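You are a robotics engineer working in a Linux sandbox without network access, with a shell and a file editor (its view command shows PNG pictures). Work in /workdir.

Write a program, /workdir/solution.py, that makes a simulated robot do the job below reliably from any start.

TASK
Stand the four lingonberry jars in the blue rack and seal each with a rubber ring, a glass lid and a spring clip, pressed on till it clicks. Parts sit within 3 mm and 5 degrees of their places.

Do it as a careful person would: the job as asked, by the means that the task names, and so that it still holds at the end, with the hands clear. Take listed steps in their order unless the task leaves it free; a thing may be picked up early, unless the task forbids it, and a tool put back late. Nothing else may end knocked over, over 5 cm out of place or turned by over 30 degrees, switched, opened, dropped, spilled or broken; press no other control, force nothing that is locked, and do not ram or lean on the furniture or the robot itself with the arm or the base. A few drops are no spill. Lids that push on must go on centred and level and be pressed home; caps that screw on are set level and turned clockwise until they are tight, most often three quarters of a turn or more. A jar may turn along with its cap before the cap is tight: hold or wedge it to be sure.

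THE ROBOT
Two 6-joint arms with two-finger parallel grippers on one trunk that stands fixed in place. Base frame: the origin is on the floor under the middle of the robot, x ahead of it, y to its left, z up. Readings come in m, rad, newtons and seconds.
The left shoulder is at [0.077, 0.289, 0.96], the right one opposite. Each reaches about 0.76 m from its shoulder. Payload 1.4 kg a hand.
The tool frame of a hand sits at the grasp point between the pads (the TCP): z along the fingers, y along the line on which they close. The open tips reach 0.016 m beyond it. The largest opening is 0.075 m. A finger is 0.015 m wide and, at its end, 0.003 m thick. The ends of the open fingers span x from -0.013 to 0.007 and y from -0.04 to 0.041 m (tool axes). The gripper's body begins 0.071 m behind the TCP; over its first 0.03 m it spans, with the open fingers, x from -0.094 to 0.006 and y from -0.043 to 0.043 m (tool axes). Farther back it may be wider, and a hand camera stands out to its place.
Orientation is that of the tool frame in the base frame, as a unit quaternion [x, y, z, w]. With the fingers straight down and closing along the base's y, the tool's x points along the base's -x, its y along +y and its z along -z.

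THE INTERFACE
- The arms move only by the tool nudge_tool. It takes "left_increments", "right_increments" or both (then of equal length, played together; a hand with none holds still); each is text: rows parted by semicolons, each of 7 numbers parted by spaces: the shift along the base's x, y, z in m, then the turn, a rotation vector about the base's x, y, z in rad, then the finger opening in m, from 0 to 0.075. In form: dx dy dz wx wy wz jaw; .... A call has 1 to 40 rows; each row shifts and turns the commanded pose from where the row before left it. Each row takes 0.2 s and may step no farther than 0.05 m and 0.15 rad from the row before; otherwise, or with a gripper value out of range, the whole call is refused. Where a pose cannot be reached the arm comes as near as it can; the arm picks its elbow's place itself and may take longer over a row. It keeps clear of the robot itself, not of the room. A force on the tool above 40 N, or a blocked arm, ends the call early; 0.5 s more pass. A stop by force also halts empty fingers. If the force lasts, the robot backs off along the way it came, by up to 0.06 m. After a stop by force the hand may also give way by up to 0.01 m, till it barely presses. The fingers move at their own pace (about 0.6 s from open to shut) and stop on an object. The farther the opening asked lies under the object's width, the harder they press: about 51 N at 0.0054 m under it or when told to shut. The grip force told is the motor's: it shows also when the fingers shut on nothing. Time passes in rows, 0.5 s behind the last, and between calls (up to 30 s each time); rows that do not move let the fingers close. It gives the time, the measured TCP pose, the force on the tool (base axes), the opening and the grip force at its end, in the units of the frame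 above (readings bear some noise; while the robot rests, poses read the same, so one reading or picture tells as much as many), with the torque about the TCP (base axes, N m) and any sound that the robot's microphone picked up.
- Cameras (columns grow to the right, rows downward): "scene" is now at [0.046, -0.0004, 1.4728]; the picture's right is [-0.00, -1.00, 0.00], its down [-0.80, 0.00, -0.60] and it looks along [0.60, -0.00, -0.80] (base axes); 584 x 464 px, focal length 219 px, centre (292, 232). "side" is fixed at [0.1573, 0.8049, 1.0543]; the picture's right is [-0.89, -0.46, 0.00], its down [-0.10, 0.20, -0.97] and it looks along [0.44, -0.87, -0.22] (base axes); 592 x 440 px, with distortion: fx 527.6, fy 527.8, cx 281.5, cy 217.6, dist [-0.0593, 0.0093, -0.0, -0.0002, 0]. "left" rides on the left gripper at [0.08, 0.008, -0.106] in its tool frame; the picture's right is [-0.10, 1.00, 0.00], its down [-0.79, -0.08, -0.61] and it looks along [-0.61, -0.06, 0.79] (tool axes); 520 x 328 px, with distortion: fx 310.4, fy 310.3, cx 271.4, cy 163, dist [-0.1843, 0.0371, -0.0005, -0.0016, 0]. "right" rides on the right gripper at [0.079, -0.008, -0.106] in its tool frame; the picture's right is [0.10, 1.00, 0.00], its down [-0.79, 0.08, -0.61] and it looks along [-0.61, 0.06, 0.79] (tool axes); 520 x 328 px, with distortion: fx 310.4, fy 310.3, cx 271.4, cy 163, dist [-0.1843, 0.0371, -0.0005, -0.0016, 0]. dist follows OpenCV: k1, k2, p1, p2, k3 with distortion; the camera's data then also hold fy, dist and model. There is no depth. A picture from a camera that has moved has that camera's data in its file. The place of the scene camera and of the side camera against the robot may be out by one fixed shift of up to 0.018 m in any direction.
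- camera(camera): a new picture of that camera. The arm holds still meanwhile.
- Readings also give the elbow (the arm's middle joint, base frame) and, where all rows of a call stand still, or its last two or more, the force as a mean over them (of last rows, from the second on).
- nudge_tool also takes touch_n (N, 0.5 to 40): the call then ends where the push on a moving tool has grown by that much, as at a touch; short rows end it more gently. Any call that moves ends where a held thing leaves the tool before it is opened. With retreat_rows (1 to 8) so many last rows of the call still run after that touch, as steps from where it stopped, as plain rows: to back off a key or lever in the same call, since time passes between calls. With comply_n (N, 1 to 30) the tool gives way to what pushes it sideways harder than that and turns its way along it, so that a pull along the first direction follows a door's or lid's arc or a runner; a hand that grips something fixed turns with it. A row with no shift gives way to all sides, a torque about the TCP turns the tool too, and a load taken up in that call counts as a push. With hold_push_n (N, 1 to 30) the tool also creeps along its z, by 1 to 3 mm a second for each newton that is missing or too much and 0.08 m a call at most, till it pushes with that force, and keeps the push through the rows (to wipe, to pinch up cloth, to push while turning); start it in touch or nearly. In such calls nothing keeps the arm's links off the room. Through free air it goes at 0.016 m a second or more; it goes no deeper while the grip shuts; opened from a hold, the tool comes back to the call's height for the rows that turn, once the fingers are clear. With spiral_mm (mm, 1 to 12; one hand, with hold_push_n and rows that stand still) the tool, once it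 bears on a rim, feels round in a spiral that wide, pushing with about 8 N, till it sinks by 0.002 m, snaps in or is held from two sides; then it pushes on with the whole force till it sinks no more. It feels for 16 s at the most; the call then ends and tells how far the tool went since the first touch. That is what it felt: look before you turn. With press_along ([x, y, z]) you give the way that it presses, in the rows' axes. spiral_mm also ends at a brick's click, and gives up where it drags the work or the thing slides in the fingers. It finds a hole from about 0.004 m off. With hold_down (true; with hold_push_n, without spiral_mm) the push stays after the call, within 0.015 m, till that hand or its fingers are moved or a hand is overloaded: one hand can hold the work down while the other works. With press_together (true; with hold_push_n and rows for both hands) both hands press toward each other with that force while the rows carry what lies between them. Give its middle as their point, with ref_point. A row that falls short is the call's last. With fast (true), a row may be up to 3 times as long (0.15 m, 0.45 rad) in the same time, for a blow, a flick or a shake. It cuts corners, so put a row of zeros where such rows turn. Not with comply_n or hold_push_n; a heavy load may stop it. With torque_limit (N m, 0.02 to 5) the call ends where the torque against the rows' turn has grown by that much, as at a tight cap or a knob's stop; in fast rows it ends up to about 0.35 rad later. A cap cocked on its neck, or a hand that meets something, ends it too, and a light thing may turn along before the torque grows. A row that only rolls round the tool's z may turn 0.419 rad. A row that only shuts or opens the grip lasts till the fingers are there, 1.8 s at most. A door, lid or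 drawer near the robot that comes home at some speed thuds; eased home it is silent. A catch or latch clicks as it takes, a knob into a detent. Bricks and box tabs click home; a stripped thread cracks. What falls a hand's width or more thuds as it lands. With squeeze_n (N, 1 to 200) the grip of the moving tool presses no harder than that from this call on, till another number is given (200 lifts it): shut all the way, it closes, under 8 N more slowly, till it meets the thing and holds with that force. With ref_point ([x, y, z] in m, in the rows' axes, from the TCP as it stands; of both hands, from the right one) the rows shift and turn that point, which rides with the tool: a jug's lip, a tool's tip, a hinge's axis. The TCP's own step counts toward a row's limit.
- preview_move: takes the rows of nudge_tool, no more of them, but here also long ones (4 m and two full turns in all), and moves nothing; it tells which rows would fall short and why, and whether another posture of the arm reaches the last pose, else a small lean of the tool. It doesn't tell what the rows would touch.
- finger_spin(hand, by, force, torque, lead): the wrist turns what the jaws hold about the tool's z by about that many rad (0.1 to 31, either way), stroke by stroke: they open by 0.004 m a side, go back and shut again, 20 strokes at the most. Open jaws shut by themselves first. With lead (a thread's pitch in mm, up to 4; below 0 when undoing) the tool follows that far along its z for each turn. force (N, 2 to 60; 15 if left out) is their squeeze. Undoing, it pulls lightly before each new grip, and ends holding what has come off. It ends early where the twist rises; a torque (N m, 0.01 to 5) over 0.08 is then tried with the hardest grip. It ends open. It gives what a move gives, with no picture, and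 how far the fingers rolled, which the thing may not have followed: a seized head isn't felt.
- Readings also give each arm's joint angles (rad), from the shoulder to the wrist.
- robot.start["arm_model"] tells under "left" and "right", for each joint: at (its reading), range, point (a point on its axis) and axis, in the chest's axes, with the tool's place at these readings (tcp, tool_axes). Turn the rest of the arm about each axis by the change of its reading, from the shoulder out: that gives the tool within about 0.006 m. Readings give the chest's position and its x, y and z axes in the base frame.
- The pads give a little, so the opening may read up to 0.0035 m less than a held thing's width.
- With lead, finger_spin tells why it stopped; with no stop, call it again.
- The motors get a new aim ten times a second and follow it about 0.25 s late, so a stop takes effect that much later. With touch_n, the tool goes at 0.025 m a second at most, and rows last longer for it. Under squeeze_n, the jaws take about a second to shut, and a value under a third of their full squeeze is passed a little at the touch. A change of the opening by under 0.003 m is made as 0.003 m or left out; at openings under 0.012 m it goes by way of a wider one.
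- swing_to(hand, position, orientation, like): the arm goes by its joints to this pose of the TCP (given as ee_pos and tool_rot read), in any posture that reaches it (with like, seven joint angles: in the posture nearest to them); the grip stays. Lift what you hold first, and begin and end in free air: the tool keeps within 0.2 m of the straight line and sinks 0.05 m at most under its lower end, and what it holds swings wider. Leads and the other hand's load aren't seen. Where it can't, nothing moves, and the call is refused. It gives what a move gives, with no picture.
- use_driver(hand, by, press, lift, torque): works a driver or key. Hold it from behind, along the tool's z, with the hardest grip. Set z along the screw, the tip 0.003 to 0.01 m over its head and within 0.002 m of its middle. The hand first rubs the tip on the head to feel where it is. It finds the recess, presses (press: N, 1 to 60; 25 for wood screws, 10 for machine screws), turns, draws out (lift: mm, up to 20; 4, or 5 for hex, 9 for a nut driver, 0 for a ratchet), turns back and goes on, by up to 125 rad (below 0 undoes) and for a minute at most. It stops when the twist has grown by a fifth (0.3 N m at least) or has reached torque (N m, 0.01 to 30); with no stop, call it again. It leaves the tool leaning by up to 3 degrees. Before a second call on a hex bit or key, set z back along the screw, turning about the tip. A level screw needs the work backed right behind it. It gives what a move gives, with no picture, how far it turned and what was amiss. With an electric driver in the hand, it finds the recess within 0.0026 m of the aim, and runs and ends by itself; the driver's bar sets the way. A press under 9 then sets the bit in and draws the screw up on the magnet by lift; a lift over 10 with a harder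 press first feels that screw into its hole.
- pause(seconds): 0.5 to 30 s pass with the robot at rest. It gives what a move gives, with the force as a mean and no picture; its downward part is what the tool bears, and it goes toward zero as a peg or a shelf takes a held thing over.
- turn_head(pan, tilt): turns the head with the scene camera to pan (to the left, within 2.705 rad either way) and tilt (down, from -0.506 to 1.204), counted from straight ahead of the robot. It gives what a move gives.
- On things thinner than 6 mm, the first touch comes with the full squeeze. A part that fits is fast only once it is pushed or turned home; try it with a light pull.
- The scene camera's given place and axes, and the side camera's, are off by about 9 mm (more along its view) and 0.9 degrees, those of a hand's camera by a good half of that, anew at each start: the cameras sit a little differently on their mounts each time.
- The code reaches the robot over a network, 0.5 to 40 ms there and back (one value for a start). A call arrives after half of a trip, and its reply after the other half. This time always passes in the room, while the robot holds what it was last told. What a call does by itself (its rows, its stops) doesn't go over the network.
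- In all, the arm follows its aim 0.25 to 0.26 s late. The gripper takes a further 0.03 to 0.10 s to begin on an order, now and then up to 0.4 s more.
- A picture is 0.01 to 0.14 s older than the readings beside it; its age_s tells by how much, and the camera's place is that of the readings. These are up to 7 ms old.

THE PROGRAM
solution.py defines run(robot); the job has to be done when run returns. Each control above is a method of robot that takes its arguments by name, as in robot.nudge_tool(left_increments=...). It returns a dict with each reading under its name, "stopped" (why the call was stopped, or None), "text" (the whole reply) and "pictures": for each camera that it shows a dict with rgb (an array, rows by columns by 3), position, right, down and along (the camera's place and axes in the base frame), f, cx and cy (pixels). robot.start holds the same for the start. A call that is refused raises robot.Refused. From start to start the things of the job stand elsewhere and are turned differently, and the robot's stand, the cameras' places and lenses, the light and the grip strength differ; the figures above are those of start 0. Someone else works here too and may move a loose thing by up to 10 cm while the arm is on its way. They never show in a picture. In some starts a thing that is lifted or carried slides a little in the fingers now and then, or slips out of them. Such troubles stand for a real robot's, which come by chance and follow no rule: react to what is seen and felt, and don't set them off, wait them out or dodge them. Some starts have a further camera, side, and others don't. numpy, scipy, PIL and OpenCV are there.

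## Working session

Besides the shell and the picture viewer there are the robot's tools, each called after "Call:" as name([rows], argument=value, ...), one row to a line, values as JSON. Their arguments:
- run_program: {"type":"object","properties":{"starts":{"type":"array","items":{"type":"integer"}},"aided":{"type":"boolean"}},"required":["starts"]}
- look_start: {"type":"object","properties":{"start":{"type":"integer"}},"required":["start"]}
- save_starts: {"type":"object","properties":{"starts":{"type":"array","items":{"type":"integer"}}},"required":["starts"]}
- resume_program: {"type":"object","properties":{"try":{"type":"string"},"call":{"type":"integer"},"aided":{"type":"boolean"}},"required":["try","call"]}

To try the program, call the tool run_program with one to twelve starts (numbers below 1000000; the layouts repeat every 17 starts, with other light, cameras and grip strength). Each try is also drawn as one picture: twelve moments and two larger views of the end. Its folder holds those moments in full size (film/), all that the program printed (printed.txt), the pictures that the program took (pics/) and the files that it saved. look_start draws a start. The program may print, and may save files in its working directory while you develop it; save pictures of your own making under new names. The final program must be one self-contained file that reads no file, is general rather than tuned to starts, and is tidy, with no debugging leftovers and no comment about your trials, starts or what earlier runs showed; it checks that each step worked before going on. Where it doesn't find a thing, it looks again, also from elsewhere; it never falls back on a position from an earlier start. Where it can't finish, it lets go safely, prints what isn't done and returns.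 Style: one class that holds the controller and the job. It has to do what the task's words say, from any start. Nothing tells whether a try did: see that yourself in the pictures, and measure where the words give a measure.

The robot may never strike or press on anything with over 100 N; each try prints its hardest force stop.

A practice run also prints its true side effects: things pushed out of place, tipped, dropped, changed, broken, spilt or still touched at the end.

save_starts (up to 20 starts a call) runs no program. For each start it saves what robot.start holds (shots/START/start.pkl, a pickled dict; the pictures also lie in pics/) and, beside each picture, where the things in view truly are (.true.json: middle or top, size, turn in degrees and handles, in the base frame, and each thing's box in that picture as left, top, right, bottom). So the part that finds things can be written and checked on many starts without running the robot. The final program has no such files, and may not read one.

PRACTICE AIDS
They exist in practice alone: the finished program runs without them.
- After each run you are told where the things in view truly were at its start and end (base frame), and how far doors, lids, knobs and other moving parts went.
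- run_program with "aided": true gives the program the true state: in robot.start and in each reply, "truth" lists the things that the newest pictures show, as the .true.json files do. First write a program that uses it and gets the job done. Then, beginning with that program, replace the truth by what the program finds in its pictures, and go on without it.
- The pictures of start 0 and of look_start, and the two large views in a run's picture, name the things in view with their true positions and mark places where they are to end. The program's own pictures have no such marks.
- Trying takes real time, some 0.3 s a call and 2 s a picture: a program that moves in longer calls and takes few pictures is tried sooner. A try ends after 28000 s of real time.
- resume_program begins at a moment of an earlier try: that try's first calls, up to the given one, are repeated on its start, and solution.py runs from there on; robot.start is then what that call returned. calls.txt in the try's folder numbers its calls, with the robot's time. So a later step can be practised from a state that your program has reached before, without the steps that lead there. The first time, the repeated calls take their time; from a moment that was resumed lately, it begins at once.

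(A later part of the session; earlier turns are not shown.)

```bash
cd /workdir && cat src/d_find.py src/d_plan.py
```

```text
    # ------------------------------------------------------------ knowing where things are

    def loose(self, kind):
        return [thing for thing in self.things if thing.kind == kind and thing.well is None]

    def forget(self, thing):
        self.things = [other for other in self.things if other is not thing]

    def fitted(self):
        return [thing for well in self.wells for thing in well.stack]

    def all_fitted(self, kind):
        return sum(thing.kind == kind for thing in self.fitted()) == len(self.wells)

    def on_rack(self, place):
        return apart(place, self.rack.position) < PLATE_RADIUS + 0.01

    def notice(self, arm, view):
        """Adds the loose parts that a picture shows to those already known. On the rack, where much looks like a part,
        only the kind that is being fitted is looked for."""
        view = self.masked(arm, view, self.fitted())
        self.unseen[well_shown(view)] *= 0.1
        for kind in ("ring", "lid", "jar", "clip"):
            if self.all_fitted(kind):
                continue
            for place in suspects(view, kind)[:8]:
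                pixel = project(view, place)
                taken = [middle_of(thing) for thing in self.things if thing.kind != kind and sureness(thing) > 0.2]
                if (self.on_rack(place) and kind != self.stage) or any(
                        apart(on_level(view, pixel, middle[2]), middle) < 0.03 for middle in taken):
                    continue
                found = locate(view, kind, resting_poses(kind, place), 0.03 if kind == "jar" else 0.012, 4)
                if is_credible(view, found) and TABLE - 0.02 < found.position[2] < TABLE + 0.045:
                    if kind == "ring" and not self.on_rack(place):
                        found.position = on_level(view, project(view, found.position), ON_PUCK)
                    self.remember(found)

    def remember(self, found):
        """Of two sightings in one place, the surer one stands."""
        same = [thing for thing in self.things
                if apart(middle_of(thing), middle_of(found)) < (0.045 if thing.kind == found.kind else 0.03)]
        if all(thing.well is None and sureness(found) > sureness(thing) for thing in same):
            for thing in same:
                self.forget(thing)
            self.things.append(changed(found, well=None, tried=[], missed=False, clicked=False))
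            self.update(self.things[-1], found)

    def update(self, thing, found):
        thing.position, thing.frame, thing.score = found.position, found.frame, found.score
        if thing.kind == "ring":
            self.pegs = [peg for peg in self.pegs if apart(peg, thing.position) > 0.04]
            if is_on_peg(thing):
                self.pegs.append(peg_of(thing))

    def sight_again(self, arm, view, thing, radius):
        """Fits a loose part near where it is known to be. Tells whether it is there."""
        view = self.toward(arm, view, thing.position)
        poses = [(thing.position, thing.frame)] + resting_poses(thing.kind, middle_of(thing))
        found = locate(view, thing.kind, poses, radius)
        if is_credible(view, found):
            heights = (TABLE, BOARD, ON_PUCK) if thing.kind == "ring" else (TABLE, BOARD)
            self.update(thing, at_rest([view], found, heights))
        return is_credible(view, found)

    def expect(self, place, reach):
        """Marks the table round a place as worth searching."""
        self.unseen += np.exp(-(np.linalg.norm((SPOTS - place)[..., :2], axis=2) / reach) ** 2)

    def lose(self, thing):
        """Gives up a part's known place, and looks for it round there."""
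        self.forget(thing)
        self.expect(middle_of(thing), 0.11)
        self.search([thing.kind], 3)

    def survey(self):
        """Looks at that part of the table where an unknown part is most likely to lie, each time from another side."""
        likely = cv2.GaussianBlur(self.unseen, (0, 0), 2, borderType=cv2.BORDER_CONSTANT)
        spot = SPOTS.reshape(-1, 3)[likely.argmax()]
        arm = min(self.arms, key=lambda arm: apart(spot, shoulder(arm.side)) + bool(arm.load))
        self.surveys += 1
        self.unseen[np.linalg.norm(SPOTS - spot, axis=2) < 0.08] *= 0.7
        target = np.maximum(spot - 0.03 * unit(flat(spot - shoulder(arm.side))), (0.25, -1, 0))
        view = self.look_at(arm, target, 0.36, (0, 15, -15)[self.surveys % 3] * DEG, -15 * DEG, 0.9)
        if view:
            self.notice(arm, view)

    def look_for(self, arm, thing):
        """Looks at a loose part from above, and tells whether it is there. If not, the table round it is searched."""
        view = self.look_at(arm, middle_of(thing), 0.25, 0, -10 * DEG)
        if view and self.sight_again(arm, view, thing, 0.025):
            return True
        self.lose(thing)
        return False

    def search(self, kinds, looks):
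        """Looks round until there is a part of these kinds for each well, or this many pictures are taken."""
        for _ in range(looks):
            if any(sum(thing.kind == kind for thing in self.things) < len(self.wells) for kind in kinds):
                self.survey()

    def look_again(self, kind):
        """Checks the loose parts of a kind and whatever seems to stand in their way, and searches the whole table."""
        places = [middle_of(thing) for thing in self.loose(kind)]
        for thing in list(self.things):
            if thing.well is None and any(apart(middle_of(thing), place) < 0.1 for place in places):
                thing.missed = True
                self.look_for(min(self.arms, key=lambda arm: apart(thing.position, shoulder(arm.side))), thing)
        self.expect(self.rack.position, 0.5)
        self.search([kind], 16)

    def seat(self, well, kind):
        return flat(self.rack.position + self.rack.frame @ well.place) + UP * PARTS[kind].seat

    def move_rack(self, position, frame):
        """Takes the rack, and what stands in it, to be at this pose."""
        self.rack.position, self.rack.frame = flat(position) + UP * PLATE, levelled(frame)
        for well in self.wells:
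            for thing in well.stack:
                thing.position = self.seat(well, thing.kind)

    def sight_rack(self, arm, view):
        """Fits the rack near where it is known to stand, or gives None."""
        view = self.masked(arm, view, self.fitted())
        _, position, frame = slide_over(view, rack_outline, [(self.rack.position, self.rack.frame)], 0.015)[0]
        found = align([view], rack_outline, position, frame, UPRIGHT, (6, 4, 3, 2, 2))
        return found if found.fit > 0.6 and found.seen > 35 else None

    def sight_jar(self, arm, view, well):
        """Fits the jar in a well, with what is already on it, or gives None."""
        outline, seat = stack_outline(max(len(well.stack), 1)), self.seat(well, "jar")
        view = self.toward(arm, view, seat)
        guess = slide_over(view, outline, [(seat, np.eye(3))], 0.02)[0][1]
        found = fit_part([view], "jar", guess, np.eye(3), [0.005, 0.005, 0.0005, 0.003, 0.003, 0.001], outline)
        return found if found.score > PARTS["jar"].shown + 5 * apart(found.position, seat) else None

    def whole_outline(self, eye):
        """The outline of the rack with whatever stands in it."""
        curves = rack_outline(eye)
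        for well in self.wells:
            place = well.place + UP * (PARTS["jar"].seat - PLATE)
            if well.stack:
                curves += [(points + place, *rest) for points, *rest in stack_outline(len(well.stack))(eye - place)]
        return curves

    def sight_moved_rack(self, view):
        """Fits the rack and its jars anywhere near where they were, or gives None."""
        poses = [(self.rack.position + (x, y, 0), self.rack.frame @ turn(UP * yaw))
                 for x, y, yaw in product((-0.07, 0, 0.07), (-0.07, 0, 0.07), np.arange(-40, 41, 5) * DEG)]
        options = []
        for _, position, frame in slide_over(view, self.whole_outline, poses, 0.045)[:4]:
            poses = [(position, frame @ turn(UP * yaw)) for yaw in np.arange(-6, 7, 1.5) * DEG]
            options.append(slide_over(view, self.whole_outline, poses, 0.012)[0])
        _, position, frame = max(options, key=lambda option: option[0])
        found = align([view], self.whole_outline, position, frame, UPRIGHT, (4, 3, 2, 2))
        return found if agreement([view], self.whole_outline, found.position, found.frame) > 0.3 else None

    def find_rack_again(self):
        """Finds the rack anew, as it may have been moved. A free hand does the looking."""
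        arm = min(self.arms, key=lambda arm: 2 * bool(arm.load) + arm.parked)
        for distance, yaw in ((0.38, 0), (0.42, 35), (0.42, -35)):
            view = self.look_at(arm, self.rack.position, distance, yaw * DEG, -10 * DEG, 0.94)
            found = view and self.sight_moved_rack(view)
            if found:
                self.move_rack(found.position, found.frame)
                return True
        return False

    # ------------------------------------------------------------ planning

    def pose_cost(self, arm, position, frame, obstacles, opening):
        """How awkward a tool pose is: near the arm's limits, near other things, or near the card behind the rack."""
        slack = min(self.slack(arm, position, frame), self.slack(arm, position + UP * 0.035, frame))
        if slack < 0:
            return np.inf
        cramp = max(0.02 - self.room(arm, position, frame, obstacles, opening), 0)
        tips = position + np.vstack([points[5:8] for points in finger_points(opening)]) @ frame.T
        body = position + HAND @ frame.T
        behind = np.max(body[:, 0] - 0.2 * (body[:, 2] - TABLE)) - max(self.rack.position[0] + 0.14, position[0] + 0.03)
        return (2 * max(1 - slack / 0.2, 0) ** 2 + (cramp / 0.01) ** 2 + 100 * max(cramp - 0.018, 0) / 0.01
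                + (max(TABLE - 0.004 - tips[:, 2].min(), 0) / 0.002) ** 2 + (max(behind, 0) / 0.03) ** 2)

    def best_yaw(self, arm, place, pose_at, obstacles, opening, dislike=lambda yaw: 0):
        """The least cost of the pose `pose_at(yaw)` near this place, and its yaw."""
        best = (np.inf, 0.0)
        if apart(place, shoulder(arm.side)) < 0.72:
            for offset in sorted(np.arange(-120, 121, 15) * DEG, key=abs):
                yaw = bearing(arm.side, place) + offset
                cost = 0.5 * offset ** 2 + dislike(yaw)
                if cost < best[0]:
                    best = min(best, (cost + self.pose_cost(arm, *pose_at(yaw), obstacles, opening), yaw))
        return best

    def take_pose(self, thing, yaw, lean, side):
        """The grasp on a part. A ring that is stuck on its peg is taken as it will hang once it has been loosened."""
        position, frame = thing.position, thing.frame
        if is_stuck(thing):
            position, frame = hanging(peg_of(thing), -side * across(yaw))
        return grasp_pose(PARTS[thing.kind].tips, position, frame[:, 2], yaw, lean, side)

    def take_options(self, arm, thing):
        """For each way to hold a part, the cost and the yaw of the best grasp. Yaws already tried cost more."""
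        if is_lying(thing):
            return [(self.lying_grasp(arm, thing)[0], 0.0)] * len(LEANS)

        def dislike(yaw, side):
            cost = sum(max(np.cos(2 * (yaw - old)), 0) for old in thing.tried)
            if side and not is_level(thing.frame) and not is_stuck(thing):
                below_top = 1 + side * across(yaw) @ unit(flat(thing.frame[:, 2]))
                cost += 8 * below_top ** 2 + 100 * (below_top > 0.55)
            return cost

        obstacles = self.obstacles(thing, *self.beneath(thing))
        return [self.best_yaw(arm, thing.position, lambda yaw: self.take_pose(thing, yaw, lean, side), obstacles,
                              PARTS[thing.kind].approach, lambda yaw: dislike(yaw, side))
                for side, lean in product(PARTS[thing.kind].sides, LEANS)]

    def beneath(self, thing):
        return [other for other in self.fitted() if apart(other.position, thing.position) < 0.03]

    def in_the_way(self, kind, well):
        return [thing for thing in self.loose(kind) if apart(middle_of(thing), self.seat(well, kind)) < 0.06]

    def put_options(self, arm, kind, well):
        part, seat = PARTS[kind], self.seat(well, kind)
        obstacles = self.obstacles(*well.stack, *self.in_the_way(kind, well))
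        return [self.best_yaw(arm, seat, lambda yaw: grasp_pose(part.tips, seat, UP, yaw, lean, side), obstacles,
                              part.approach)
                for side, lean in product(part.sides, LEANS)]

    def best_move(self, arm, thing, well, takes, puts):
        blocked = any(other is not thing for other in self.in_the_way(thing.kind, well))
        moves = [Record(arm=arm, thing=thing, well=well, yaw=take[1], lean=lean, side=side,
                        cost=min(take[0] + put[0] + ((lean - 8 * DEG) / (20 * DEG)) ** 2 + 1e4 * blocked, 1e4))
                 for take, put, (side, lean) in zip(takes, puts, product(PARTS[thing.kind].sides, LEANS))]
        return min(moves, key=lambda move: move.cost)

    def next_move(self, kind, wells):
        """Shares the loose parts of a kind out among these wells, and gives the move that should come first."""
        things = sorted(self.loose(kind), key=lambda thing: 0.05 * len(thing.tried) - thing.score
                        - self.on_rack(thing.position))[:len(wells)]
        puts = [[self.put_options(arm, kind, well) for arm in self.arms] for well in wells]
        moves = []
        for thing in things:
            takes = [self.take_options(arm, thing) for arm in self.arms]
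            moves.append([min((self.best_move(arm, thing, well, *options)
                               for arm, *options in zip(self.arms, takes, put)), key=lambda move: move.cost)
                          for well, put in zip(wells, puts)])
        shares = [[row[i] for row, i in zip(moves, order)] for order in permutations(range(len(wells)), len(things))]
        share = min(shares, key=lambda share: sum(move.cost for move in share))
        return min((move for move in share if move.cost < AWKWARD), default=None,
                   key=lambda move: 2 * move.arm.parked + 0.3 * move.cost + 0.4 * len(move.thing.tried)
                   + 5 * is_lying(move.thing) - 8 * apart(self.seat(move.well, kind), shoulder(move.arm.side)))

    def lying_grasp(self, arm, jar):
        """The cost and the pose of the best grasp across the flange of a jar that lies on its side. As the jar swings
        up, the flange creeps toward the fingertips and the jar's foot, so it is taken as deep as the table allows."""
        axis, obstacles, best = jar.frame[:, 2], self.obstacles(jar), (np.inf, None)
        options = [((lean / (25 * DEG)) ** 2 + (roll / (15 * DEG)) ** 2 + (skew / (8 * DEG)) ** 2,
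                    turn(axis * roll) @ hand_frame(np.arctan2(axis[1], axis[0]) + way + skew, lean))
                   for way in (0, np.pi) for skew in np.array([-16, -8, 0, 8, 16]) * DEG
                   for lean in np.arange(-30, 46, 7.5) * DEG for roll in np.arange(-30, 31, 6) * DEG]
        for cost, frame in sorted(options, key=lambda option: option[0]):
            if cost < best[0]:
                position = top_of(jar) - flat(axis) * 0.004 - frame @ PIVOT
                lowest = tips_height(position, frame) - abs(frame[2, 1]) * OPEN / 2
                shallow = max(top_of(jar)[2] - 0.026 - lowest, 0) / -frame[2, 2]
                pose = position - frame[:, 2] * shallow, frame
                cost += (shallow / 0.005) ** 2 + self.pose_cost(arm, *pose, obstacles, OPEN)
                best = min(best, (cost, pose), key=lambda option: option[0])
        return best

    def free_place(self, arm):
        """The cost, place and yaw for standing the load on the table within easy reach. The table is known to be even
        where the load or a jar has been; other places may lie across a board's edge, and cost more."""
        origin, obstacles = middle_of(arm.load.thing), self.obstacles()
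        nearer = [origin + turn(UP * bearing(arm.side, origin)) @ (-back, aside, 0)
                  for back, aside in product(np.arange(0, 0.25, 0.04), (-0.08, -0.04, 0, 0.04, 0.08))]
        options = [(np.inf, None, 0.0)]
        for place, doubt in [(place, 0) for place in [origin] + self.vacated] + [
                (place, 3 + 5 * apart(place, origin)) for place in nearer
                if min(origin[0], 0.38) <= place[0] <= origin[0] and abs(place[1]) <= max(abs(origin[1]), 0.45)]:
            if np.all(np.linalg.norm(obstacles[:, :2] - place[:2], axis=1) - obstacles[:, 2] > 0.04):
                place = flat(place) + UP * BOARD
                cost, yaw = self.put_cost(arm, place, obstacles)
                too_far = max(apart(place, shoulder(arm.side)) - 0.5, 0)
                options.append((cost + doubt + (too_far / 0.05) ** 2, place, yaw))
        return min(options, key=lambda option: option[0])

    def pinch_pose(self, arms, place, tips, along, obstacles):
        """The best arm and pose for a pinch across something round, as nearly as may be along this direction."""
        options = []
        for arm, lean in product(arms, LEANS):
            cost, yaw = self.best_yaw(arm, place, lambda yaw: grasp_pose(tips, place, UP, yaw, lean), obstacles, OPEN,
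                                      lambda yaw: 8 * (1 - (across(yaw) @ along) ** 2))
            options.append((cost + (lean / (20 * DEG)) ** 2 + arm.parked, arm, *grasp_pose(tips, place, UP, yaw, lean)))
        cost, arm, position, frame = min(options, key=lambda option: option[0])
        if cost > AWKWARD:
            raise RuntimeError("there is no good way to pinch the ring")
        return arm, position, frame

    def put_pose(self, arm, seat, yaw):
        """The tool pose that holds the load level on this seat."""
        frame = turn(UP * yaw) @ FINGERS_DOWN @ tilt_to(-arm.load.frame[:, 2]).T
        return seat - frame @ arm.load.position, frame

    def put_cost(self, arm, seat, obstacles):
        """The least cost of holding the load level on this seat, and the yaw for it."""
        opening = PARTS[arm.load.thing.kind].approach
        return self.best_yaw(arm, seat, lambda yaw: self.put_pose(arm, seat, yaw), obstacles, opening)
```

```bash
cd /workdir && cat src/d_take.py
```

```text
    # ------------------------------------------------------------ taking a part

    def plan_again(self, move):
        """Plans the grasp for where the part is now known to be, and gives its pose."""
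        arm, thing = move.arm, move.thing
        if is_lying(thing):
            cost, pose = self.lying_grasp(arm, thing)
        else:
            takes, puts = self.take_options(arm, thing), self.put_options(arm, thing.kind, move.well)
            best = self.best_move(arm, thing, move.well, takes, puts)
            move.yaw, move.lean, move.side = best.yaw, best.lean, best.side
            cost, pose = best.cost, self.take_pose(thing, move.yaw, move.lean, move.side)
        if cost > AWKWARD and is_on_peg(thing) and not is_stuck(thing):
            thing.missed = True
            return self.plan_again(move)
        if cost > AWKWARD:
            raise RuntimeError(f"there is no good way to take the {thing.kind}")
        return pose

    def look_over(self, arm, thing, pose):
        """Looks at a loose part from just over a grasp or, failing that, from above."""
        arm.jaw = OPEN
        if is_lying(thing) or not self.sight_again(arm, self.look_near(arm, *pose, points_of(thing)), thing, 0.02):
            if not self.look_for(arm, thing):
                raise RuntimeError(f"the {thing.kind} is not where it was")

    def close_look(self, move):
        """Looks at the part until the picture and the planned grasp agree. Gives the grasp's pose."""
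        thing, pose = move.thing, self.plan_again(move)
        for _ in range(3):
            self.look_over(move.arm, thing, pose)
            earlier, pose = pose, self.plan_again(move)
            if is_stuck(thing) or (np.linalg.norm(pose[0] - earlier[0]) < 0.02
                                   and np.linalg.norm(turn_between(earlier[1], pose[1])) < 22 * DEG):
                break
        return pose

    def reach_over(self, arm, position, frame, opening, depth):
        """Brings the hand to a pose but for this much along the fingers."""
        arm.jaw = opening
        over = self.raised(arm, (position - frame[:, 2] * depth, frame), 0)[0]
        if np.linalg.norm(turn_between(arm.aim[1], frame)) > 5 * DEG or apart(arm.aim[0], over) > 0.03:
            self.check(arm, self.travel(arm, *self.raised(arm, (over - frame[:, 2] * 0.015, frame), 0)))
        self.steady(arm, over, frame, 0.002)

    def reach_in(self, arm, position):
        """Brings the fingers round something, first sideways and then along their own length."""
        start, along = arm.aim[0], arm.aim[1][:, 2]
        over = position + along * ((start - position) @ along)
        if np.linalg.norm(over - start) > 0.002:
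            self.glide(arm, over, fade=FADE[-2:])
        self.check(arm, self.glide(arm, position, fade=FADE[2:]))
        if np.linalg.norm(self.pose(arm)[0] - position) > 0.0145:
            raise RuntimeError("something is in the fingers' way")

    def aim_again(self, arm, thing):
        """Looks at a part from just over the grasp. Gives how far it lies from where it was thought to be, or None."""
        view = self.picture(arm)
        _, position, frame = slide_over(view, OUTLINE[thing.kind], [(thing.position, thing.frame)], 0.012)[0]
        found = fit_part([view], thing.kind, position, frame, [0.005, 0.005, 0.0005, 0.01, 0.01, 0.05])
        if found.score < PARTS[thing.kind].shown or not has_colour(view, found):
            return None
        shift = flat(top_of(found) - top_of(thing))
        thing.position = thing.position + shift
        return shift

    def pinch_lightly(self, arm):
        """Closes the fingers on a ring till they press with a few newtons."""
        opening = RING_PINCH
        for _ in range(4):
            self.grip(arm, opening + 0.0035)
            self.grip(arm, opening)
            force = self.reading[arm.name + "_grasp_force"]
            if 0.7 < force < 6.5:
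                break
            if force < 30:
                opening += 0.0002 * np.sign(force - 3)

    def loosen(self, move):
        """Lifts a ring off its seat and leaves it hanging aslant on the peg, so that a finger gets inside it.
        The ring is rigid round the peg and soft above it, and only a light pinch gets it from one to the other."""
        def pinch():
            along = low if tilt_of(ring.frame) < HANG - 10 * DEG else unit(flat(ring.frame[:, 2]))
            return self.pinch_pose([arm], peg_of(ring), -0.012, along, self.obstacles(ring))[1:]

        arm, ring, low = move.arm, move.thing, -move.side * across(move.yaw)
        position, frame = pinch()
        self.look_over(arm, ring, (position + UP * 0.012, frame))
        if not is_stuck(ring):
            return
        position, frame = pinch()
        low = frame[:, 1] * np.sign(frame[:, 1] @ (low - 3 * flat(ring.frame[:, 2])))
        self.reach_over(arm, position, frame, OPEN, 0.024)
        self.reach_in(arm, position)
        self.pinch_lightly(arm)
        self.slide(arm, UP * 0.012, 0.0021)
        self.slide(arm, UP * (position[2] + 0.021 - arm.aim[0][2]), 0.003)
        self.slide(arm, low * HANG_SHIFT, 0.0031)
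        self.grip(arm, OPEN)
        self.slide(arm, UP * 0.015)
        (ring.position, ring.frame), ring.missed = hanging(peg_of(ring), low), False

    def take(self, move):
        """Picks a part up. A jar that lies on its side is only stood up."""
        arm, thing, part = move.arm, move.thing, PARTS[move.thing.kind]
        self.make_way(arm)
        for _ in range(4):
            if is_stuck(thing):
                self.loosen(move)
            position, frame = self.close_look(move)
            if not is_stuck(thing):
                break
        thing.tried.append(move.yaw)
        if is_stuck(thing):
            raise RuntimeError("the ring doesn't come off its seat")
        self.reach_over(arm, position, frame, part.approach, part.hover + 0.01)
        shift = self.aim_again(arm, thing)
        if shift is None and len(thing.tried) % 2:
            raise RuntimeError(f"the {thing.kind} is not where it was")
        thing.missed = True
        self.reach_in(arm, position if shift is None else position + shift)
        position, frame = self.pose(arm)
        offset = (thing.position - position) @ frame
        self.grip(arm, 0, 5 if is_lying(thing) else part.force)
        arm.load = Record(thing=thing, position=offset * (1, abs(move.side), 1), frame=frame.T @ thing.frame,
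                          grasp=(position, frame))
        if self.opening(arm) < part.widths[0]:
            self.grip(arm, part.approach)
            raise RuntimeError(f"the fingers have missed the {thing.kind} or its middle")
        self.check(arm)
        if thing.kind == "clip":
            self.grip(arm, 0)
        if is_lying(thing):
            self.rise(arm, 0.08, 0.007)
            return self.stand_up(arm)
        self.rise(arm, 0.05, 0.02)
        self.see_load(arm, self.picture(arm), 0, 42 if thing.kind == "jar" else 10)
        thing.missed = False
        if thing.kind == "jar" and is_level(thing.frame):
            self.vacated.append(thing.position)

    def see_load(self, arm, view, margin=0.05, swing=10):
        """Finds how the load lies in the hand. It stays between the pads, but may have slid there, and swung by so
        many degrees. A new pose has to fit the picture better than the known one by a margin."""
        def rating(found):
            aside = 0 if kind == "ring" else max(abs(top_of(found)[1]) - 0.002, 0)
            beyond = max(found.position[2] + found.frame[2, 2] * BODY[kind][:, 2].max() - FINGER[5, 2], 0)
            return found.score - min(10 * np.linalg.norm(top_of(found) - top_of(known)), 0.1) - 20 * (aside + beyond)

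        load, kind = arm.load, arm.load.thing.kind
        self.check(arm)
        tool, tool_frame = view.tool
        rolls, outline = np.array(PARTS[kind].rolls) * DEG, held_jar_outline if kind == "jar" else OUTLINE[kind]
        spread = [0.004, 0.003 if rolls.any() else 0.001, 0.004, max(rolls.max() / 3, 0.02), 0.1, 0.05]
        pitches = np.linspace(-swing, swing, 2 * (swing // 7) + 1) * DEG
        turns = [turn(Y * pitch) @ turn(X * roll) for pitch, roll in product(pitches, rolls)]
        pivot = top_of(changed(load, kind=kind)) if kind == "jar" else PAD
        poses = [(tool + tool_frame @ (pivot + each @ (load.position - pivot)) - UP * drop,
                  tool_frame @ each @ load.frame) for each, drop in product(turns, (-0.006, 0, 0.005, 0.01))]
        in_hand = changed(view, origin=arm.mount[0], axes=arm.mount[1])
        options = [fit_part([in_hand], kind, (position - tool) @ tool_frame, tool_frame.T @ frame, spread, outline)
                   for _, position, frame in slide_over(view, outline, poses, 0.008)[:2 + 2 * len(rolls)]]
        options.append(fit_part([in_hand], kind, load.position, load.frame, spread, outline))
        known = fit_part([in_hand], kind, load.position, load.frame, [1e-5] * 6, outline)
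        found = max(options, key=rating)
        if found.score > max(0.6 * PARTS[kind].sure, known.score + margin * (3 if kind == "ring" else 1)):
            load.position, load.frame = found.position, found.frame
        return changed(found, known=known.score)

    def stand_up(self, arm):
        """A jar that is held lightly by its flange swings until friction stops it, some way off upright. Turning the
        hand on beyond that sets how it hangs in the hand; then a firm grip keeps it so. It is stood on the table, which
        forgives more tilt than a well does, to be taken from there like the others."""
        jar = arm.load.thing
        for turns in range(4):
            self.see_load(arm, self.picture(arm), 0, 112)
            held_at = np.arctan2(-arm.load.frame[0, 2], -arm.load.frame[2, 2])
            if turns == 3 or (-15 * DEG < held_at < 40 * DEG and self.free_place(arm)[0] < 8):
                break
            position, frame = self.pose(arm)
            lag = abs(np.arcsin(frame @ arm.load.frame[:, 2] @ unit(np.cross(frame[:, 1], UP))))
            wound = np.clip(20 * DEG - lag * np.sign(held_at - 20 * DEG), -35 * DEG, 50 * DEG)
            position = flat(shoulder(arm.side)) + 0.4 * unit(flat(position - shoulder(arm.side))) + UP * 0.91
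            poses = [(position, hand_frame(bearing(arm.side, position), lean))
                     for lean in np.linspace(wound, 15 * DEG, 10)]
            self.check(arm, self.travel(arm, *max(poses, key=lambda pose: min(self.slack(arm, *pose), 0))))
        self.grip(arm, 0, PARTS["jar"].force)
        self.see_load(arm, self.picture(arm), 0, 42)
        cost, place, yaw = self.free_place(arm)
        if cost > AWKWARD:
            raise RuntimeError("there is no place to stand the jar on")
        self.set_down(arm, *self.put_pose(arm, place, yaw))
        jar.tried = []
```

```bash
cd /workdir && cat src/d_zput.py src/d_zzjob.py
```

```text
    # ------------------------------------------------------------ putting a part in its place

    def sight_seat(self, arm, view, well):
        """Where the load's seat is as seen in this picture, or None."""
        kind = arm.load.thing.kind
        if kind != "jar":
            jar = self.sight_jar(arm, view, well)
            return jar and jar.position + UP * (PARTS[kind].seat - PARTS["jar"].seat)
        rack = self.sight_rack(arm, view)
        if rack:
            self.move_rack(rack.position, rack.frame)
        return rack and rack.position + rack.frame @ well.place + UP * (PARTS["jar"].seat - PLATE)

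    def find_seat(self, arm, well):
        """Looks at a well from near the pose that puts the load there. Gives the seat and the yaw for that pose."""
        kind = arm.load.thing.kind
        for _ in range(3):
            self.make_way(arm)
            seat = self.seat(well, kind)
            cost, yaw = self.put_cost(arm, seat, self.obstacles(*well.stack))
            if cost > AWKWARD:
                raise RuntimeError(f"the {kind} can't be brought to its place as it lies in the hand")
            position, frame = self.put_pose(arm, seat, yaw)
            if kind == "jar":
                rims = [self.seat(each, kind) + circle(8, RIM_OUTER, 0.01)
                        for each in self.wells + [well] if not each.stack]
                lean = min(angle_between(-UP, frame[:, 2]), 10 * DEG)
                view = self.look_near(arm, position + UP * 0.03, hand_frame(yaw, lean), np.vstack(rims))
            else:
                view = self.look_near(arm, position, frame, flat(seat) + cylinder(0.029, 0.77, 0.82))
            self.see_load(arm, view)
            seat = self.sight_seat(arm, view, well)
            if seat is not None:
                return seat, yaw
            self.find_rack_again()
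        raise RuntimeError(f"the place for the {kind} can't be seen")

    def lower(self, arm, position, frame, seat):
        """Brings the load down from over its seat, and tells whether it got there. Fingertips that reach below the load
        stop it that much higher. A ring is held just over the jar's neck, where the inner finger would land."""
        part = PARTS[arm.load.thing.kind]
        overhang = max(seat[2] - tips_height(position, frame), 0)
        if arm.load.thing.kind == "ring":
            self.steady(arm, position + UP * (NECK_TOP - part.seat + overhang + 0.002), frame, 0.0007)
            return True
        self.steady(arm, position + UP * (part.hover - 0.008), frame)
        self.check(arm, self.glide(arm, position - UP * 0.005, step=0.004, fade=FADE[-2:]))
        reached = self.pose(arm)[0]
        return reached[2] - position[2] < max(part.caught, overhang + 0.003) and apart(reached, position) < 0.008

    def put(self, arm, well):
        """Sets the load on its seat and lets go. Where it is caught on the way down, or a clip doesn't click, it is
        lifted and tried a little to one side."""
        def seated():
            pose = self.put_pose(arm, seat, yaw)
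            if self.room(arm, *pose, self.obstacles(*well.stack), part.approach) < -0.004:
                raise RuntimeError(f"the {thing.kind} has turned too far in the hand")
            return pose

        thing, part = arm.load.thing, PARTS[arm.load.thing.kind]
        self.heard = ""
        seat, yaw = self.find_seat(arm, well)
        position, frame = seated()
        self.check(arm, self.travel(arm, *self.raised(arm, (position, frame), position[2] + part.hover + 0.015)))
        for aside in (0 * X, 0 * X, X, -X, Y, -Y):
            self.steady(arm, position + UP * part.hover, frame, 0.002)
            view = self.picture(arm)
            self.see_load(arm, view)
            seen = self.sight_seat(arm, view, well)
            if seen is not None and apart(seen, seat) < 0.007:
                seat = seen
            position, frame = seated()
            down = self.lower(arm, position + turn(UP * yaw) @ aside * 0.6 * min(part.caught, 0.007), frame, seat)
            if down and (thing.kind != "clip" or self.press(arm)):
                break
            self.check(arm, self.slide(arm, UP * (position[2] + part.hover - arm.aim[0][2])))
        else:
            raise RuntimeError(f"the {thing.kind} doesn't go down onto its seat")
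        thing.position, thing.frame = seat, levelled(self.pose(arm)[1] @ arm.load.frame)
        self.let_go(arm, part.approach)
        thing.clicked = "snap" in self.heard

    def press(self, arm):
        """Pushes straight down, each time harder, until the clip clicks or the hand slides aside, and tells whether it
        has clicked. Each joint is commanded as far beyond its angle as the push bends it, and eased off before the call
        ends, or the arm would count as blocked."""
        start = self.pose(arm)[0]
        for force in range(12, 50, 4):
            q, ramp = self.joints(arm), list(range(4, force, 4))
            bend, shake = -pad_moves(arm.side, q)[:, 2] / STIFFNESS, dither(arm.side, q)
            pushes = ramp + [force] * 4 + ramp[::-1]
            path = [q + arm.bias + bend * push + shake * (-1) ** i for i, push in enumerate(pushes)]
            if "snap" in self.heard or apart(self.pose(arm)[0], start) > 0.008 or not self.send(arm, path):
                break
        self.send(arm, [self.joints(arm) + arm.bias])
        arm.aim = self.pose(arm)
        return "snap" in self.heard

    def let_go(self, arm, opening):
        """Opens the hand and draws it back."""
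        arm.load = None
        self.grip(arm, opening)
        arm.aim = self.pose(arm)
        back = unit(UP - arm.aim[1][:, 2])
        self.slide(arm, self.raised(arm, (arm.aim[0] + back * 0.03, arm.aim[1]), 0)[0] - arm.aim[0], 0.012)
        arm.jaw = OPEN

    def set_down(self, arm, position, frame):
        """Lowers the hand from over this pose, step by step, till the table bears the load, and lets go."""
        thing = arm.load.thing
        self.check(arm, self.travel(arm, *self.raised(arm, (position, frame), position[2] + 0.04)))
        self.steady(arm, position + UP * 0.02, frame, 0.002)
        for height in np.arange(0.008, -0.025, -0.005):
            done = self.glide(arm, position + UP * height, fade=FADE[-2:])
            if not done or self.pose(arm)[0][2] > position[2] + height + 0.004:
                break
        position, frame = self.pose(arm)
        thing.position, thing.frame = position + frame @ arm.load.position, frame @ arm.load.frame
        self.let_go(arm, PARTS[thing.kind].approach)

    def put_back(self, arm):
        """Sets the load down where it came from: level if the arm can do that, or else as it was taken."""
        self.make_way(arm)
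        thing = arm.load.thing
        place = flat(middle_of(thing)) + UP * (BOARD if is_lying(thing) else thing.position[2])
        cost, yaw = self.put_cost(arm, place, self.obstacles(thing, *self.beneath(thing)))
        position, frame = self.put_pose(arm, place, yaw) if cost < AWKWARD else arm.load.grasp
        lowest = ((arm.load.position + BODY[thing.kind] @ arm.load.frame.T) @ frame[2]).min()
        self.set_down(arm, flat(position) + UP * (place[2] - lowest), frame)

    def centre(self, well, thing):
        """A ring or lid that has come down on the jar's neck drops round it when it is pinched together with the
        flange. The fingers go down clear of both. Gives the arm that did it."""
        place, low = self.seat(well, "ring"), flat(thing.frame[:, 2])
        arm, position, frame = self.pinch_pose(self.arms, place, -0.007, unit(low), self.obstacles(thing, *well.stack))
        self.make_way(arm)
        self.reach_over(arm, position, frame, OPEN, 0.042)
        view = self.picture(arm)
        found = locate(view, thing.kind, seated_poses(thing.kind, self.seat(well, thing.kind)), 0.02)
        jar = self.sight_jar(arm, self.masked(arm, view, [found]) if thing.kind == "lid" else view, well)
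        middle = jar.position if jar else found.position
        position = position + flat(middle - place)
        self.reach_in(arm, position + flat(found.position - middle) / 2)
        self.glide(arm, position, fade=FADE[-2:])
        self.grip(arm, 0, 10)
        self.let_go(arm, OPEN)
        return arm

    # ------------------------------------------------------------ the job

    def examine(self, arm, view, well, thing):
        """Finds how a part lies on its well, and gives "seated", "crooked" or "missing"."""
        kind, seat = thing.kind, self.seat(well, thing.kind)
        if kind == "jar":
            jar = self.sight_jar(arm, view, well)
            return "seated" if jar and has_colour(view, jar) else "missing"
        view = self.toward(arm, view, seat)
        found = locate(view, kind, seated_poses(kind, seat), 0.02)
        if found.score < PARTS[kind].shown or not has_colour(view, found):
            return "missing"
        self.update(thing, found)
        tilt = tilt_of(found.frame)
        if kind == "lid":
            lid = at_rest([view], changed(found, frame=np.eye(3)), [seat[2]])
            jar = self.sight_jar(arm, self.masked(arm, view, [lid]), well)
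            off = flat(lid.position - jar.position) if jar else np.zeros(3)
            thing.frame = found.frame if tilt > 13 * DEG else tilt_to(unit(UP + off))
            return "seated" if tilt < 13 * DEG and np.linalg.norm(off) < 0.0035 else "crooked"
        return "seated" if (thing.clicked if kind == "clip" else tilt < 5 * DEG) else "crooked"

    def inspect(self, arm, well, thing):
        """Checks a part that has come down on a well, and centres a crooked ring or lid. If it then sits right, it
        counts as fitted."""
        for pinches in range(5):
            state = "missing"
            if self.on_rack(arm.aim[0]):
                view = self.look_near(arm, arm.aim[0] + 0.03 * arm.aim[1][:, 2], arm.aim[1], points_of(thing))
                state = self.examine(arm, view, well, thing)
            if state == "missing":
                self.find_rack_again()
                view = self.look_at(arm, self.seat(well, "ring"), 0.23, 0, -10 * DEG, 0.9)
                state = self.examine(arm, view, well, thing) if view else state
            if state != "crooked" or thing.kind == "clip" or pinches == 4:
                break
            arm = self.centre(well, thing)
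        if state == "seated":
            thing.well, thing.position = well, self.seat(well, thing.kind)
            well.stack.append(thing)
            needed = [other for other in self.things if not other.well and not self.all_fitted(other.kind)]
            self.things = self.fitted() + needed
        if state == "missing":
            thing.position, thing.frame = self.seat(well, thing.kind), np.eye(3)
            self.lose(thing)

    def recover(self, arm):
        """Frees the hand after a move that went wrong. A part that has slipped out is looked for under the hand."""
        if self.holds(arm) and self.attempt(self.put_back, arm):
            return
        load, place = arm.load, flat(self.pose(arm)[0])
        if load or tips_height(*self.pose(arm)) < NECK_TOP + 0.04:
            self.let_go(arm, PARTS[load.thing.kind].approach if load else arm.jaw)
        if load and apart(place, load.grasp[0]) > 0.04:
            load.thing.position, load.thing.frame = place + UP * BOARD, np.eye(3)
            if not self.on_rack(place):
                self.look_for(arm, load.thing)

    def attempt(self, step, *arguments):
        """Runs a step, and tells whether it went through."""
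        try:
            step(*arguments)
            return True
        except (RuntimeError, self.robot.Refused) as trouble:
            self.report(trouble)
            return False

    def fit_one(self, move):
        """Brings one part to its well. A part that stays on another part is checked where it lies. Where a well keeps
        refusing its part, what is already on it is checked again."""
        arm, thing, well = move.arm, move.thing, move.well
        taken = self.attempt(self.take, move)
        carried = taken and bool(arm.load)
        if not taken or (carried and not self.attempt(self.put, arm, well)):
            well.failures += carried and self.holds(arm)
            self.attempt(self.recover, arm)
        under = [each for each in self.wells if len(each.stack) == len(well.stack) and thing.position[2] > PLATE + 0.045
                 and apart(thing.position, self.seat(each, thing.kind)) < 0.025]
        if under or (carried and self.on_rack(thing.position)):
            self.attempt(self.inspect, arm, (under + [well])[0], thing)
        elif well.failures >= 2 and well.stack:
            below = well.stack.pop()
            below.well, well.failures = None, 0
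            self.attempt(self.inspect, arm, well, below)

    def report(self, text):
        print(text)

    def prepare(self):
        """Finds the rack, calibrates both arms on it, and looks over the table."""
        for arm in self.arms:
            self.park(arm)
        self.spot_rack()
        for arm in self.arms:
            self.learn_arm(arm)
            self.expect(self.rack.position + Y * 0.33 * arm.side, 0.2)
        self.search(PARTS, 12)

    def fit_all(self, level, kind):
        """Gives each well that is ready for it a part of this kind."""
        self.stage, searches = kind, 2
        for _ in range(16):
            wells = [well for well in self.wells if len(well.stack) == level]
            if not wells:
                return
            self.search([kind], 4 * (len(wells) == len(self.wells)))
            move = self.next_move(kind, wells)
            if move:
                self.fit_one(move)
            elif searches:
                searches -= 1
                self.look_again(kind)
            else:
                return

    def work(self):
        """Fits all jars, then all rings, lids and clips. A second round makes up for what the first one has left."""
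        self.prepare()
        for level, kind in 2 * list(enumerate(PARTS)):
            self.fit_all(level, kind)

    def finish(self):
        """Leaves the hands empty and clear, and tells what isn't done."""
        for arm in self.arms:
            if arm.load:
                self.attempt(self.recover, arm)
            self.attempt(self.park, arm)
        for number, well in enumerate(self.wells, 1):
            lacking = list(PARTS)[len(well.stack):]
            self.report(f"Well {number}: " + (f"not done, it lacks {', '.join(lacking)}" if lacking else "jar sealed"))


def run(robot):
    preserver = Preserver(robot)
    try:
        preserver.attempt(preserver.work)
    finally:
        preserver.finish()
```

```bash
cd /workdir && sed -n 800,870p solution.py; cat harness.py wrap.py; cat ed.py; cat sv.py pv.py
```

```text
def sureness(found):
    return found.score - PARTS[found.kind].sure


def is_credible(view, found):
    return sureness(found) > 0 and has_colour(view, found) and (found.kind != "clip" or tilt_of(found.frame) < 24 * DEG)


def from_above(view, height):
    """The picture as a map of the table at this height, in 2 mm cells: their places, colours, and which are seen."""
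    places = np.dstack([*np.meshgrid(np.arange(0.15, 0.8, 0.002), np.arange(-0.7, 0.7, 0.002), indexing="ij")])
    places = np.dstack([places, np.full(places.shape[:2], height)])
    pixels = project(view, places)
    offsets = places - view.origin
    facing = (unit(offsets) @ view.axes[:, 2] > 0.6) & (unit(offsets)[..., 2] < -0.55)
    return places, sample(view.rgb, pixels), in_sight(view, pixels) & facing


def well_shown(view):
    """Which places of the table a picture shows from above, near enough, and with room for a part round them."""
    offsets = SPOTS - view.origin
    whole = np.all([in_sight(view, project(view, SPOTS + shift)) for shift in circle(6, 0.03, 0.015)], 0)
    facing = (unit(offsets)[..., 2] < -0.6) & (unit(offsets) @ view.axes[:, 2] > 0.65)
    return whole & facing & (np.linalg.norm(offsets, axis=2) < 0.52)


def band_mean(values, seen, inner, outer):
    """The mean of a map's seen cells between two distances, in mm, from each cell."""
    distance = 2 * np.hypot(*np.mgrid[-25:26, -25:26])
    band = ((distance >= inner) & (distance <= outer)).astype(np.float32)
    weight = cv2.filter2D(seen.astype(np.float32), -1, band)
    return cv2.filter2D((values * seen).astype(np.float32), -1, band) / np.maximum(weight, 1)


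def clip_likeness(colours, seen):
    """How well a map's edges form a clip's hub and three arms round each cell."""
    field = edge_field(Record(rgb=colours, hidden=(~seen).astype(np.uint8)))
    above = Record(origin=UP * 10, axes=np.array([Y, X, -UP]).T, focal=np.full(2, 5000.0), centre=np.full(2, 20.0),
                   lens=np.zeros(5))
    best = np.zeros(seen.shape, np.float32)
    for yaw in CLIP_YAWS:
        pixels, wanted = template(above, clip_outline, np.zeros(3), turn(UP * yaw))
        top = (np.abs(np.linalg.norm(pixels - 20, axis=1) - 9.5) < 4.3)
        kernel = np.zeros((41, 41, 2), np.float32)
        np.add.at(kernel, tuple(pixels[top].round().astype(int).T[::-1]), wanted[top] / top.sum())
        best = np.maximum(best, sum(cv2.filter2D(field[..., i], -1, kernel[..., i]) for i in (0, 1)))
    return best


def suspects(view, kind):
    """The places on the table that look most like a part of this kind."""
    places, colours, seen = from_above(view, {"jar": 0.795, "ring": 0.765, "lid": 0.757, "clip": 0.772}[kind])
    if not seen.any():
        return []
    red = np.clip(redness(colours), -0.15, 1.1)
    if kind == "jar":
        likeness = band_mean(red, seen, 0, 15) - band_mean(red, seen, 38, 50) - 0.25
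    elif kind == "ring":
        beside = np.maximum(band_mean(red, seen, 0, 17), band_mean(red, seen, 33, 39))
        likeness = band_mean(red, seen, 22, 28) - beside - 0.12
    elif kind == "lid":
        likeness = band_mean(red, seen, 32, 40) - band_mean(red, seen, 0, 26) - 0.02
        likeness *= band_mean(blueness(colours), seen, 0, 26) < 0.35
    else:
        likeness = clip_likeness(colours, seen) - 0.2
    likeness = likeness * seen
    peaks = (likeness > 0) & (likeness == cv2.dilate(likeness, np.ones((35, 35))))
    return list(places[peaks][np.argsort(-likeness[peaks])])


import os; os.environ['OMP_NUM_THREADS']=os.environ['OPENBLAS_NUM_THREADS']='1'
import sys; sys.path.insert(0,'/workdir')
from wrap import *
def run(robot): develop(robot,limit=34)
"""development wrapper: logs calls, views and truth"""
import pickle, time, os, traceback, numpy as np, job
from job import *
cv2.setNumThreads(1)
np.set_printoptions(precision=4,suppress=True,linewidth=190)
class Rec:
    def __init__(s,robot): s._r=robot; s.start=robot.start; s.Refused=robot.Refused; s.n=0; s.note(robot.start)
    def note(s,r):
        if r.get('truth'): s.now=r['truth']
    def __getattr__(s,name):
        if name=='now': return []
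        f=getattr(s._r,name)
        def g(**k):
            r=f(**k); s.n+=1; s.note(r); return r
        return g
KIND={'lingonberry jar':'jar','rubber ring':'ring','glass lid':'lid','spring clip':'clip','preserving rack':'rack'}
STATE=('arms','rack','things','wells','pucks','rack_sightings')
def mm(v): return '('+' '.join(f'{x*1e3:.1f}' for x in v)+')'
def tl(f): return f'{angle_between(UP,f[:,2])/DEG:.1f}'
def centre(t):
    c=np.array(t['centre'],float)
    if KIND.get(t['name'])=='clip': y=t['yaw']*DEG; c[:2]-=.0063*np.array([-np.sin(y),np.cos(y)])
    return c
class Dev(Preserver):
    def __init__(s,robot,ck=None):
        s.out=open('out.txt','w'); s.views=[]; s.tag=''; s.t0=time.time(); s.step=0
        if ck is None: super().__init__(Rec(robot))
        else:
            d=pickle.load(open(ck,'rb')); d['step']-=1; s.robot=Rec(robot); s.reading=robot.start; s.heard=''; s.stage=None; s.vacated=[]; s.unseen=np.zeros(SPOTS.shape[:2]); s.surveys=0; s.robot.n=d.pop('n'); s.step=d.pop('step'); s.__dict__.update(d); [setattr(w,'failures',getattr(w,'failures',0)) for w in s.wells]
    def say(s,*a): print(f"[{s.robot.n} {s.reading['time_s']:.0f}s]",*a,file=s.out,flush=True)
    def report(s,t): s.say('TROUBLE' if 'sealed' not in str(t) else 'ok',t)
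    def ck(s): 
        os.makedirs('ck',exist_ok=True); d={k:v for k,v in vars(s).items() if k not in('out','views','tag','t0','robot','reading','heard','prepare')}; d['n']=s.robot.n; pickle.dump(d,open(f'ck/{s.robot.n}.pkl','wb'))
    def picture(s,arm):
        v=super().picture(arm); v.arm=arm.name; v.tag=s.tag; v.truth=s.robot.now; v.call=s.robot.n
        w=changed(v,rgb=v.rgb.astype(np.uint8),mount=arm.mount,step=s.step,snap=pickle.dumps(dict(load=arm.load,rack=s.rack,wells=s.wells,things=s.things,well=getattr(s,'cur',None),arms=[changed(a,blank=None) for a in s.arms],pegs=s.pegs)))
        s.views.append(w); return v
    def send(s,arm,*a,**k):
        ok=super().send(arm,*a,**k)
        odd=[l for l in s.reading['text'].split('\n') if not l.startswith(('left_','right_','time','chest','head','left joints','right joints','truth','stops so far'))]
        if odd: s.say('  !',arm.name,[o[:110] for o in odd])
        return ok
    def true(s,kind,p):
        T=[t for t in s.robot.now if KIND.get(t['name'])==kind]
        return min(T,key=lambda t:np.linalg.norm(centre(t)-p)) if T else None
    def survey(s):
        t=s.tag; s.tag='search'; super().survey(); s.tag=t; s.say(' survey',{k:sum(t.kind==k for t in s.things) for k in PARTS})
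    def fit_all(s,level,kind): s.tag='search'; super().fit_all(level,kind)
    def next_move(s,kind,wells):
        s.step+=1; s.ck(); t=time.process_time(); m=super().next_move(kind,wells); s.say(f'=== step {s.step} {kind} known {len(s.loose(kind))} plan {time.process_time()-t:.1f}s',m and f'{m.arm.name} {m.thing.position.round(3)} tilt {tl(m.thing.frame)} cost {m.cost:.1f} lean {m.lean/DEG:.0f} yaw {m.yaw/DEG:.0f} side {m.side}')
        if m: s.cur=m.well
        s.tag='take'
        if s.step>s.limit: raise KeyboardInterrupt
        return m
    def sight_again(s,arm,view,thing,r):
        ok=super().sight_again(arm,view,thing,r); t=s.true(thing.kind,thing.position); s.say(' seen' if ok else ' NOT SEEN',thing.position.round(4),'tilt',tl(thing.frame),f'score {thing.score:.2f}',t and (t['centre'],t['tilt'])); return ok
    def aim_again(s,arm,t):
        s.tag='over'; r=super().aim_again(arm,t); s.say(' again',None if r is None else mm(r)); return r
    def reach_in(s,arm,p):
        try: super().reach_in(arm,p)
        finally: s.say(' in err',mm(s.pose(arm)[0]-p)); s.tag='held'
    def pinch_lightly(s,arm):
        super().pinch_lightly(arm); s.say(' pinch',arm.jaw,s.reading[arm.name+'_grasp_force'])
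    def see_load(s,arm,view,*a):
        p=arm.load.position.copy(); f=super().see_load(arm,view,*a); l=arm.load
        s.say(' load',mm(l.position),'d',mm(f.position-p),f'pitch {np.arctan2(-f.frame[0,2],-f.frame[2,2])/DEG:.1f} roll {f.frame[1,2]/DEG:.1f} score {f.score:.2f}/{f.known:.2f} w {s.opening(arm):.4f}'); return f
    def sight_jar(s,arm,view,well):
        f=super().sight_jar(arm,view,well); s.say(' jar',f and (mm(f.position-s.seat(well,'jar')),round(float(f.score),2))); return f
    def sight_rack(s,arm,view,*a):
        f=super().sight_rack(arm,view,*a); s.say(' rack',f and (mm(f.position-s.rack.position),round(float(f.fit),2),f.seen)); return f
    def put(s,arm,well): s.tag='put'; return super().put(arm,well)
    def let_go(s,arm,o):
        super().let_go(arm,o); s.tag='inspect'
    def press(s,arm):
        z=s.pose(arm)[0].copy(); n=s.robot.n; e=z-arm.aim[0]; r=super().press(arm); s.say(' press',s.heard,'steps',s.robot.n-n-1,'before',mm(e),'moved',mm(s.pose(arm)[0]-z)); return r
    def centre(s,*a): s.say(' PINCH'); s.tag='pinch'; return super().centre(*a)
    def lower(s,arm,po,fr,seat):
        r=super().lower(arm,po,fr,seat); p,f=s.pose(arm); s.say(' lower',r,'load off seat',mm(p+f@arm.load.position-seat)); s.tag='put'; return r
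    def set_down(s,arm,po,fr):
        t=arm.load.thing; n=s.robot.n; super().set_down(arm,po,fr); s.say(' SET DOWN',t.kind,t.position.round(3),'tilt',tl(t.frame),'lean',f'{angle_between(-UP,fr[:,2])/DEG:.0f}','calls',s.robot.n-n)
    def free_place(s,m):
        t=time.process_time(); r=super().free_place(m); s.say(' free place',r,len(s.vacated),f'{time.process_time()-t:.1f}s'); return r
    def find_seat(s,*a): r=super().find_seat(*a); s.tag='hover'; return r
    def loosen(s,m): s.tag='take'; super().loosen(m); s.tag='take'
    def examine(s,arm,view,well,thing):
        r=super().examine(arm,view,well,thing); t=s.true(thing.kind,thing.position); j=s.true('jar',s.seat(well,'jar')+UP*.03)
        s.say(' EXAMINE',thing.kind,r,'tilt',tl(thing.frame),f'{thing.score:.2f}',mm(thing.position-s.seat(well,thing.kind)),'truth',t and (t['centre'][2],t['tilt'],j and mm((centre(t)-centre(j))[:2])))
        if s.cheat and t and thing.kind in('ring','lid') and t['tilt']>2:
            thing.frame=tilt_to(unit(UP+.18*unit(flat(centre(t)-centre(j))))); return 'crooked'
        return r
    def save(s):
        pickle.dump(dict(views=s.views,arms=s.arms,rack=s.rack,things=s.things,sightings=s.rack_sightings),open('views.pkl','wb')); s.say('real',round(time.time()-s.t0))
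def develop(robot,ck=None,limit=40,cheat=False,cls=Dev):
    b=cls(robot,ck); b.limit=limit; b.cheat=cheat
    try:
        if ck: b.prepare=lambda:None
        b.attempt(b.work); b.finish()
    except KeyboardInterrupt: b.say('LIMIT')
    except Exception: b.say(traceback.format_exc())
    finally: b.say('stacks',[len(w.stack) for w in b.wells]); b.save()
def sub(path, old, new):
    path='/workdir/src/'+path if '/' not in path and not path.startswith('wrap') else path
    s=open(path).read(); assert s.count(old)==1, (path, s.count(old), old[:70]); open(path,'w').write(s.replace(old,new))
def fn(path, name, new):
    """replace a whole function or method"""
    import re
    path='/workdir/src/'+path; s=open(path).read()
    m=re.search(r'^( *)def '+name+r'\(.*?(?=^\1(?:def |# -|class )|^(?=\S)(?!def '+name+r'\()(?=def |# |[A-Z_]+.* = |class )|\Z)',s,re.S|re.M); assert m,name
    tail=s[m.start():m.end()]; gap=tail[len(tail.rstrip('\n')):]
    open(path,'w').write(s[:m.start()]+(new.strip('\n')+gap if new else '')+s[m.end():])
# sv.py run cols scale call call ... : show the pictures taken at these calls (or ranges a-b)
from ds import *
d=load(sys.argv[1]); want=[tuple(map(int,(a.split('-')*2)[:2])) if '-' in a else (int(a),int(a)) for a in sys.argv[4:]]
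mont([img(v,float(sys.argv[3]),text=f'{v.call} {v.tag}') for v in d['views'] if any(a<=v.call<=b for a,b in want)],int(sys.argv[2]))
import sys,glob,cv2,numpy as np,os
run,cols,sc,rng=sys.argv[1],int(sys.argv[2]),float(sys.argv[3]),sys.argv[4]
a,b=map(int,rng.split('-'))
F=[f for f in sorted(glob.glob(f'runs/{run}/pics/*.png')) if a<=int(os.path.basename(f)[:3])<=b and ('left' in f or 'right' in f)]
I=[]
for f in F:
    im=cv2.resize(cv2.imread(f),None,fx=sc,fy=sc,interpolation=cv2.INTER_AREA); t=os.path.basename(f)[:5]
    cv2.putText(im,t,(3,12),0,.42,(0,0,0),3); cv2.putText(im,t,(3,12),0,.42,(0,255,255),1); I.append(im)
I+=[I[0]*0]*(-len(I)%cols)
cv2.imwrite('v/a.png',np.vstack([np.hstack(I[i:i+cols]) for i in range(0,len(I),cols)]))
```

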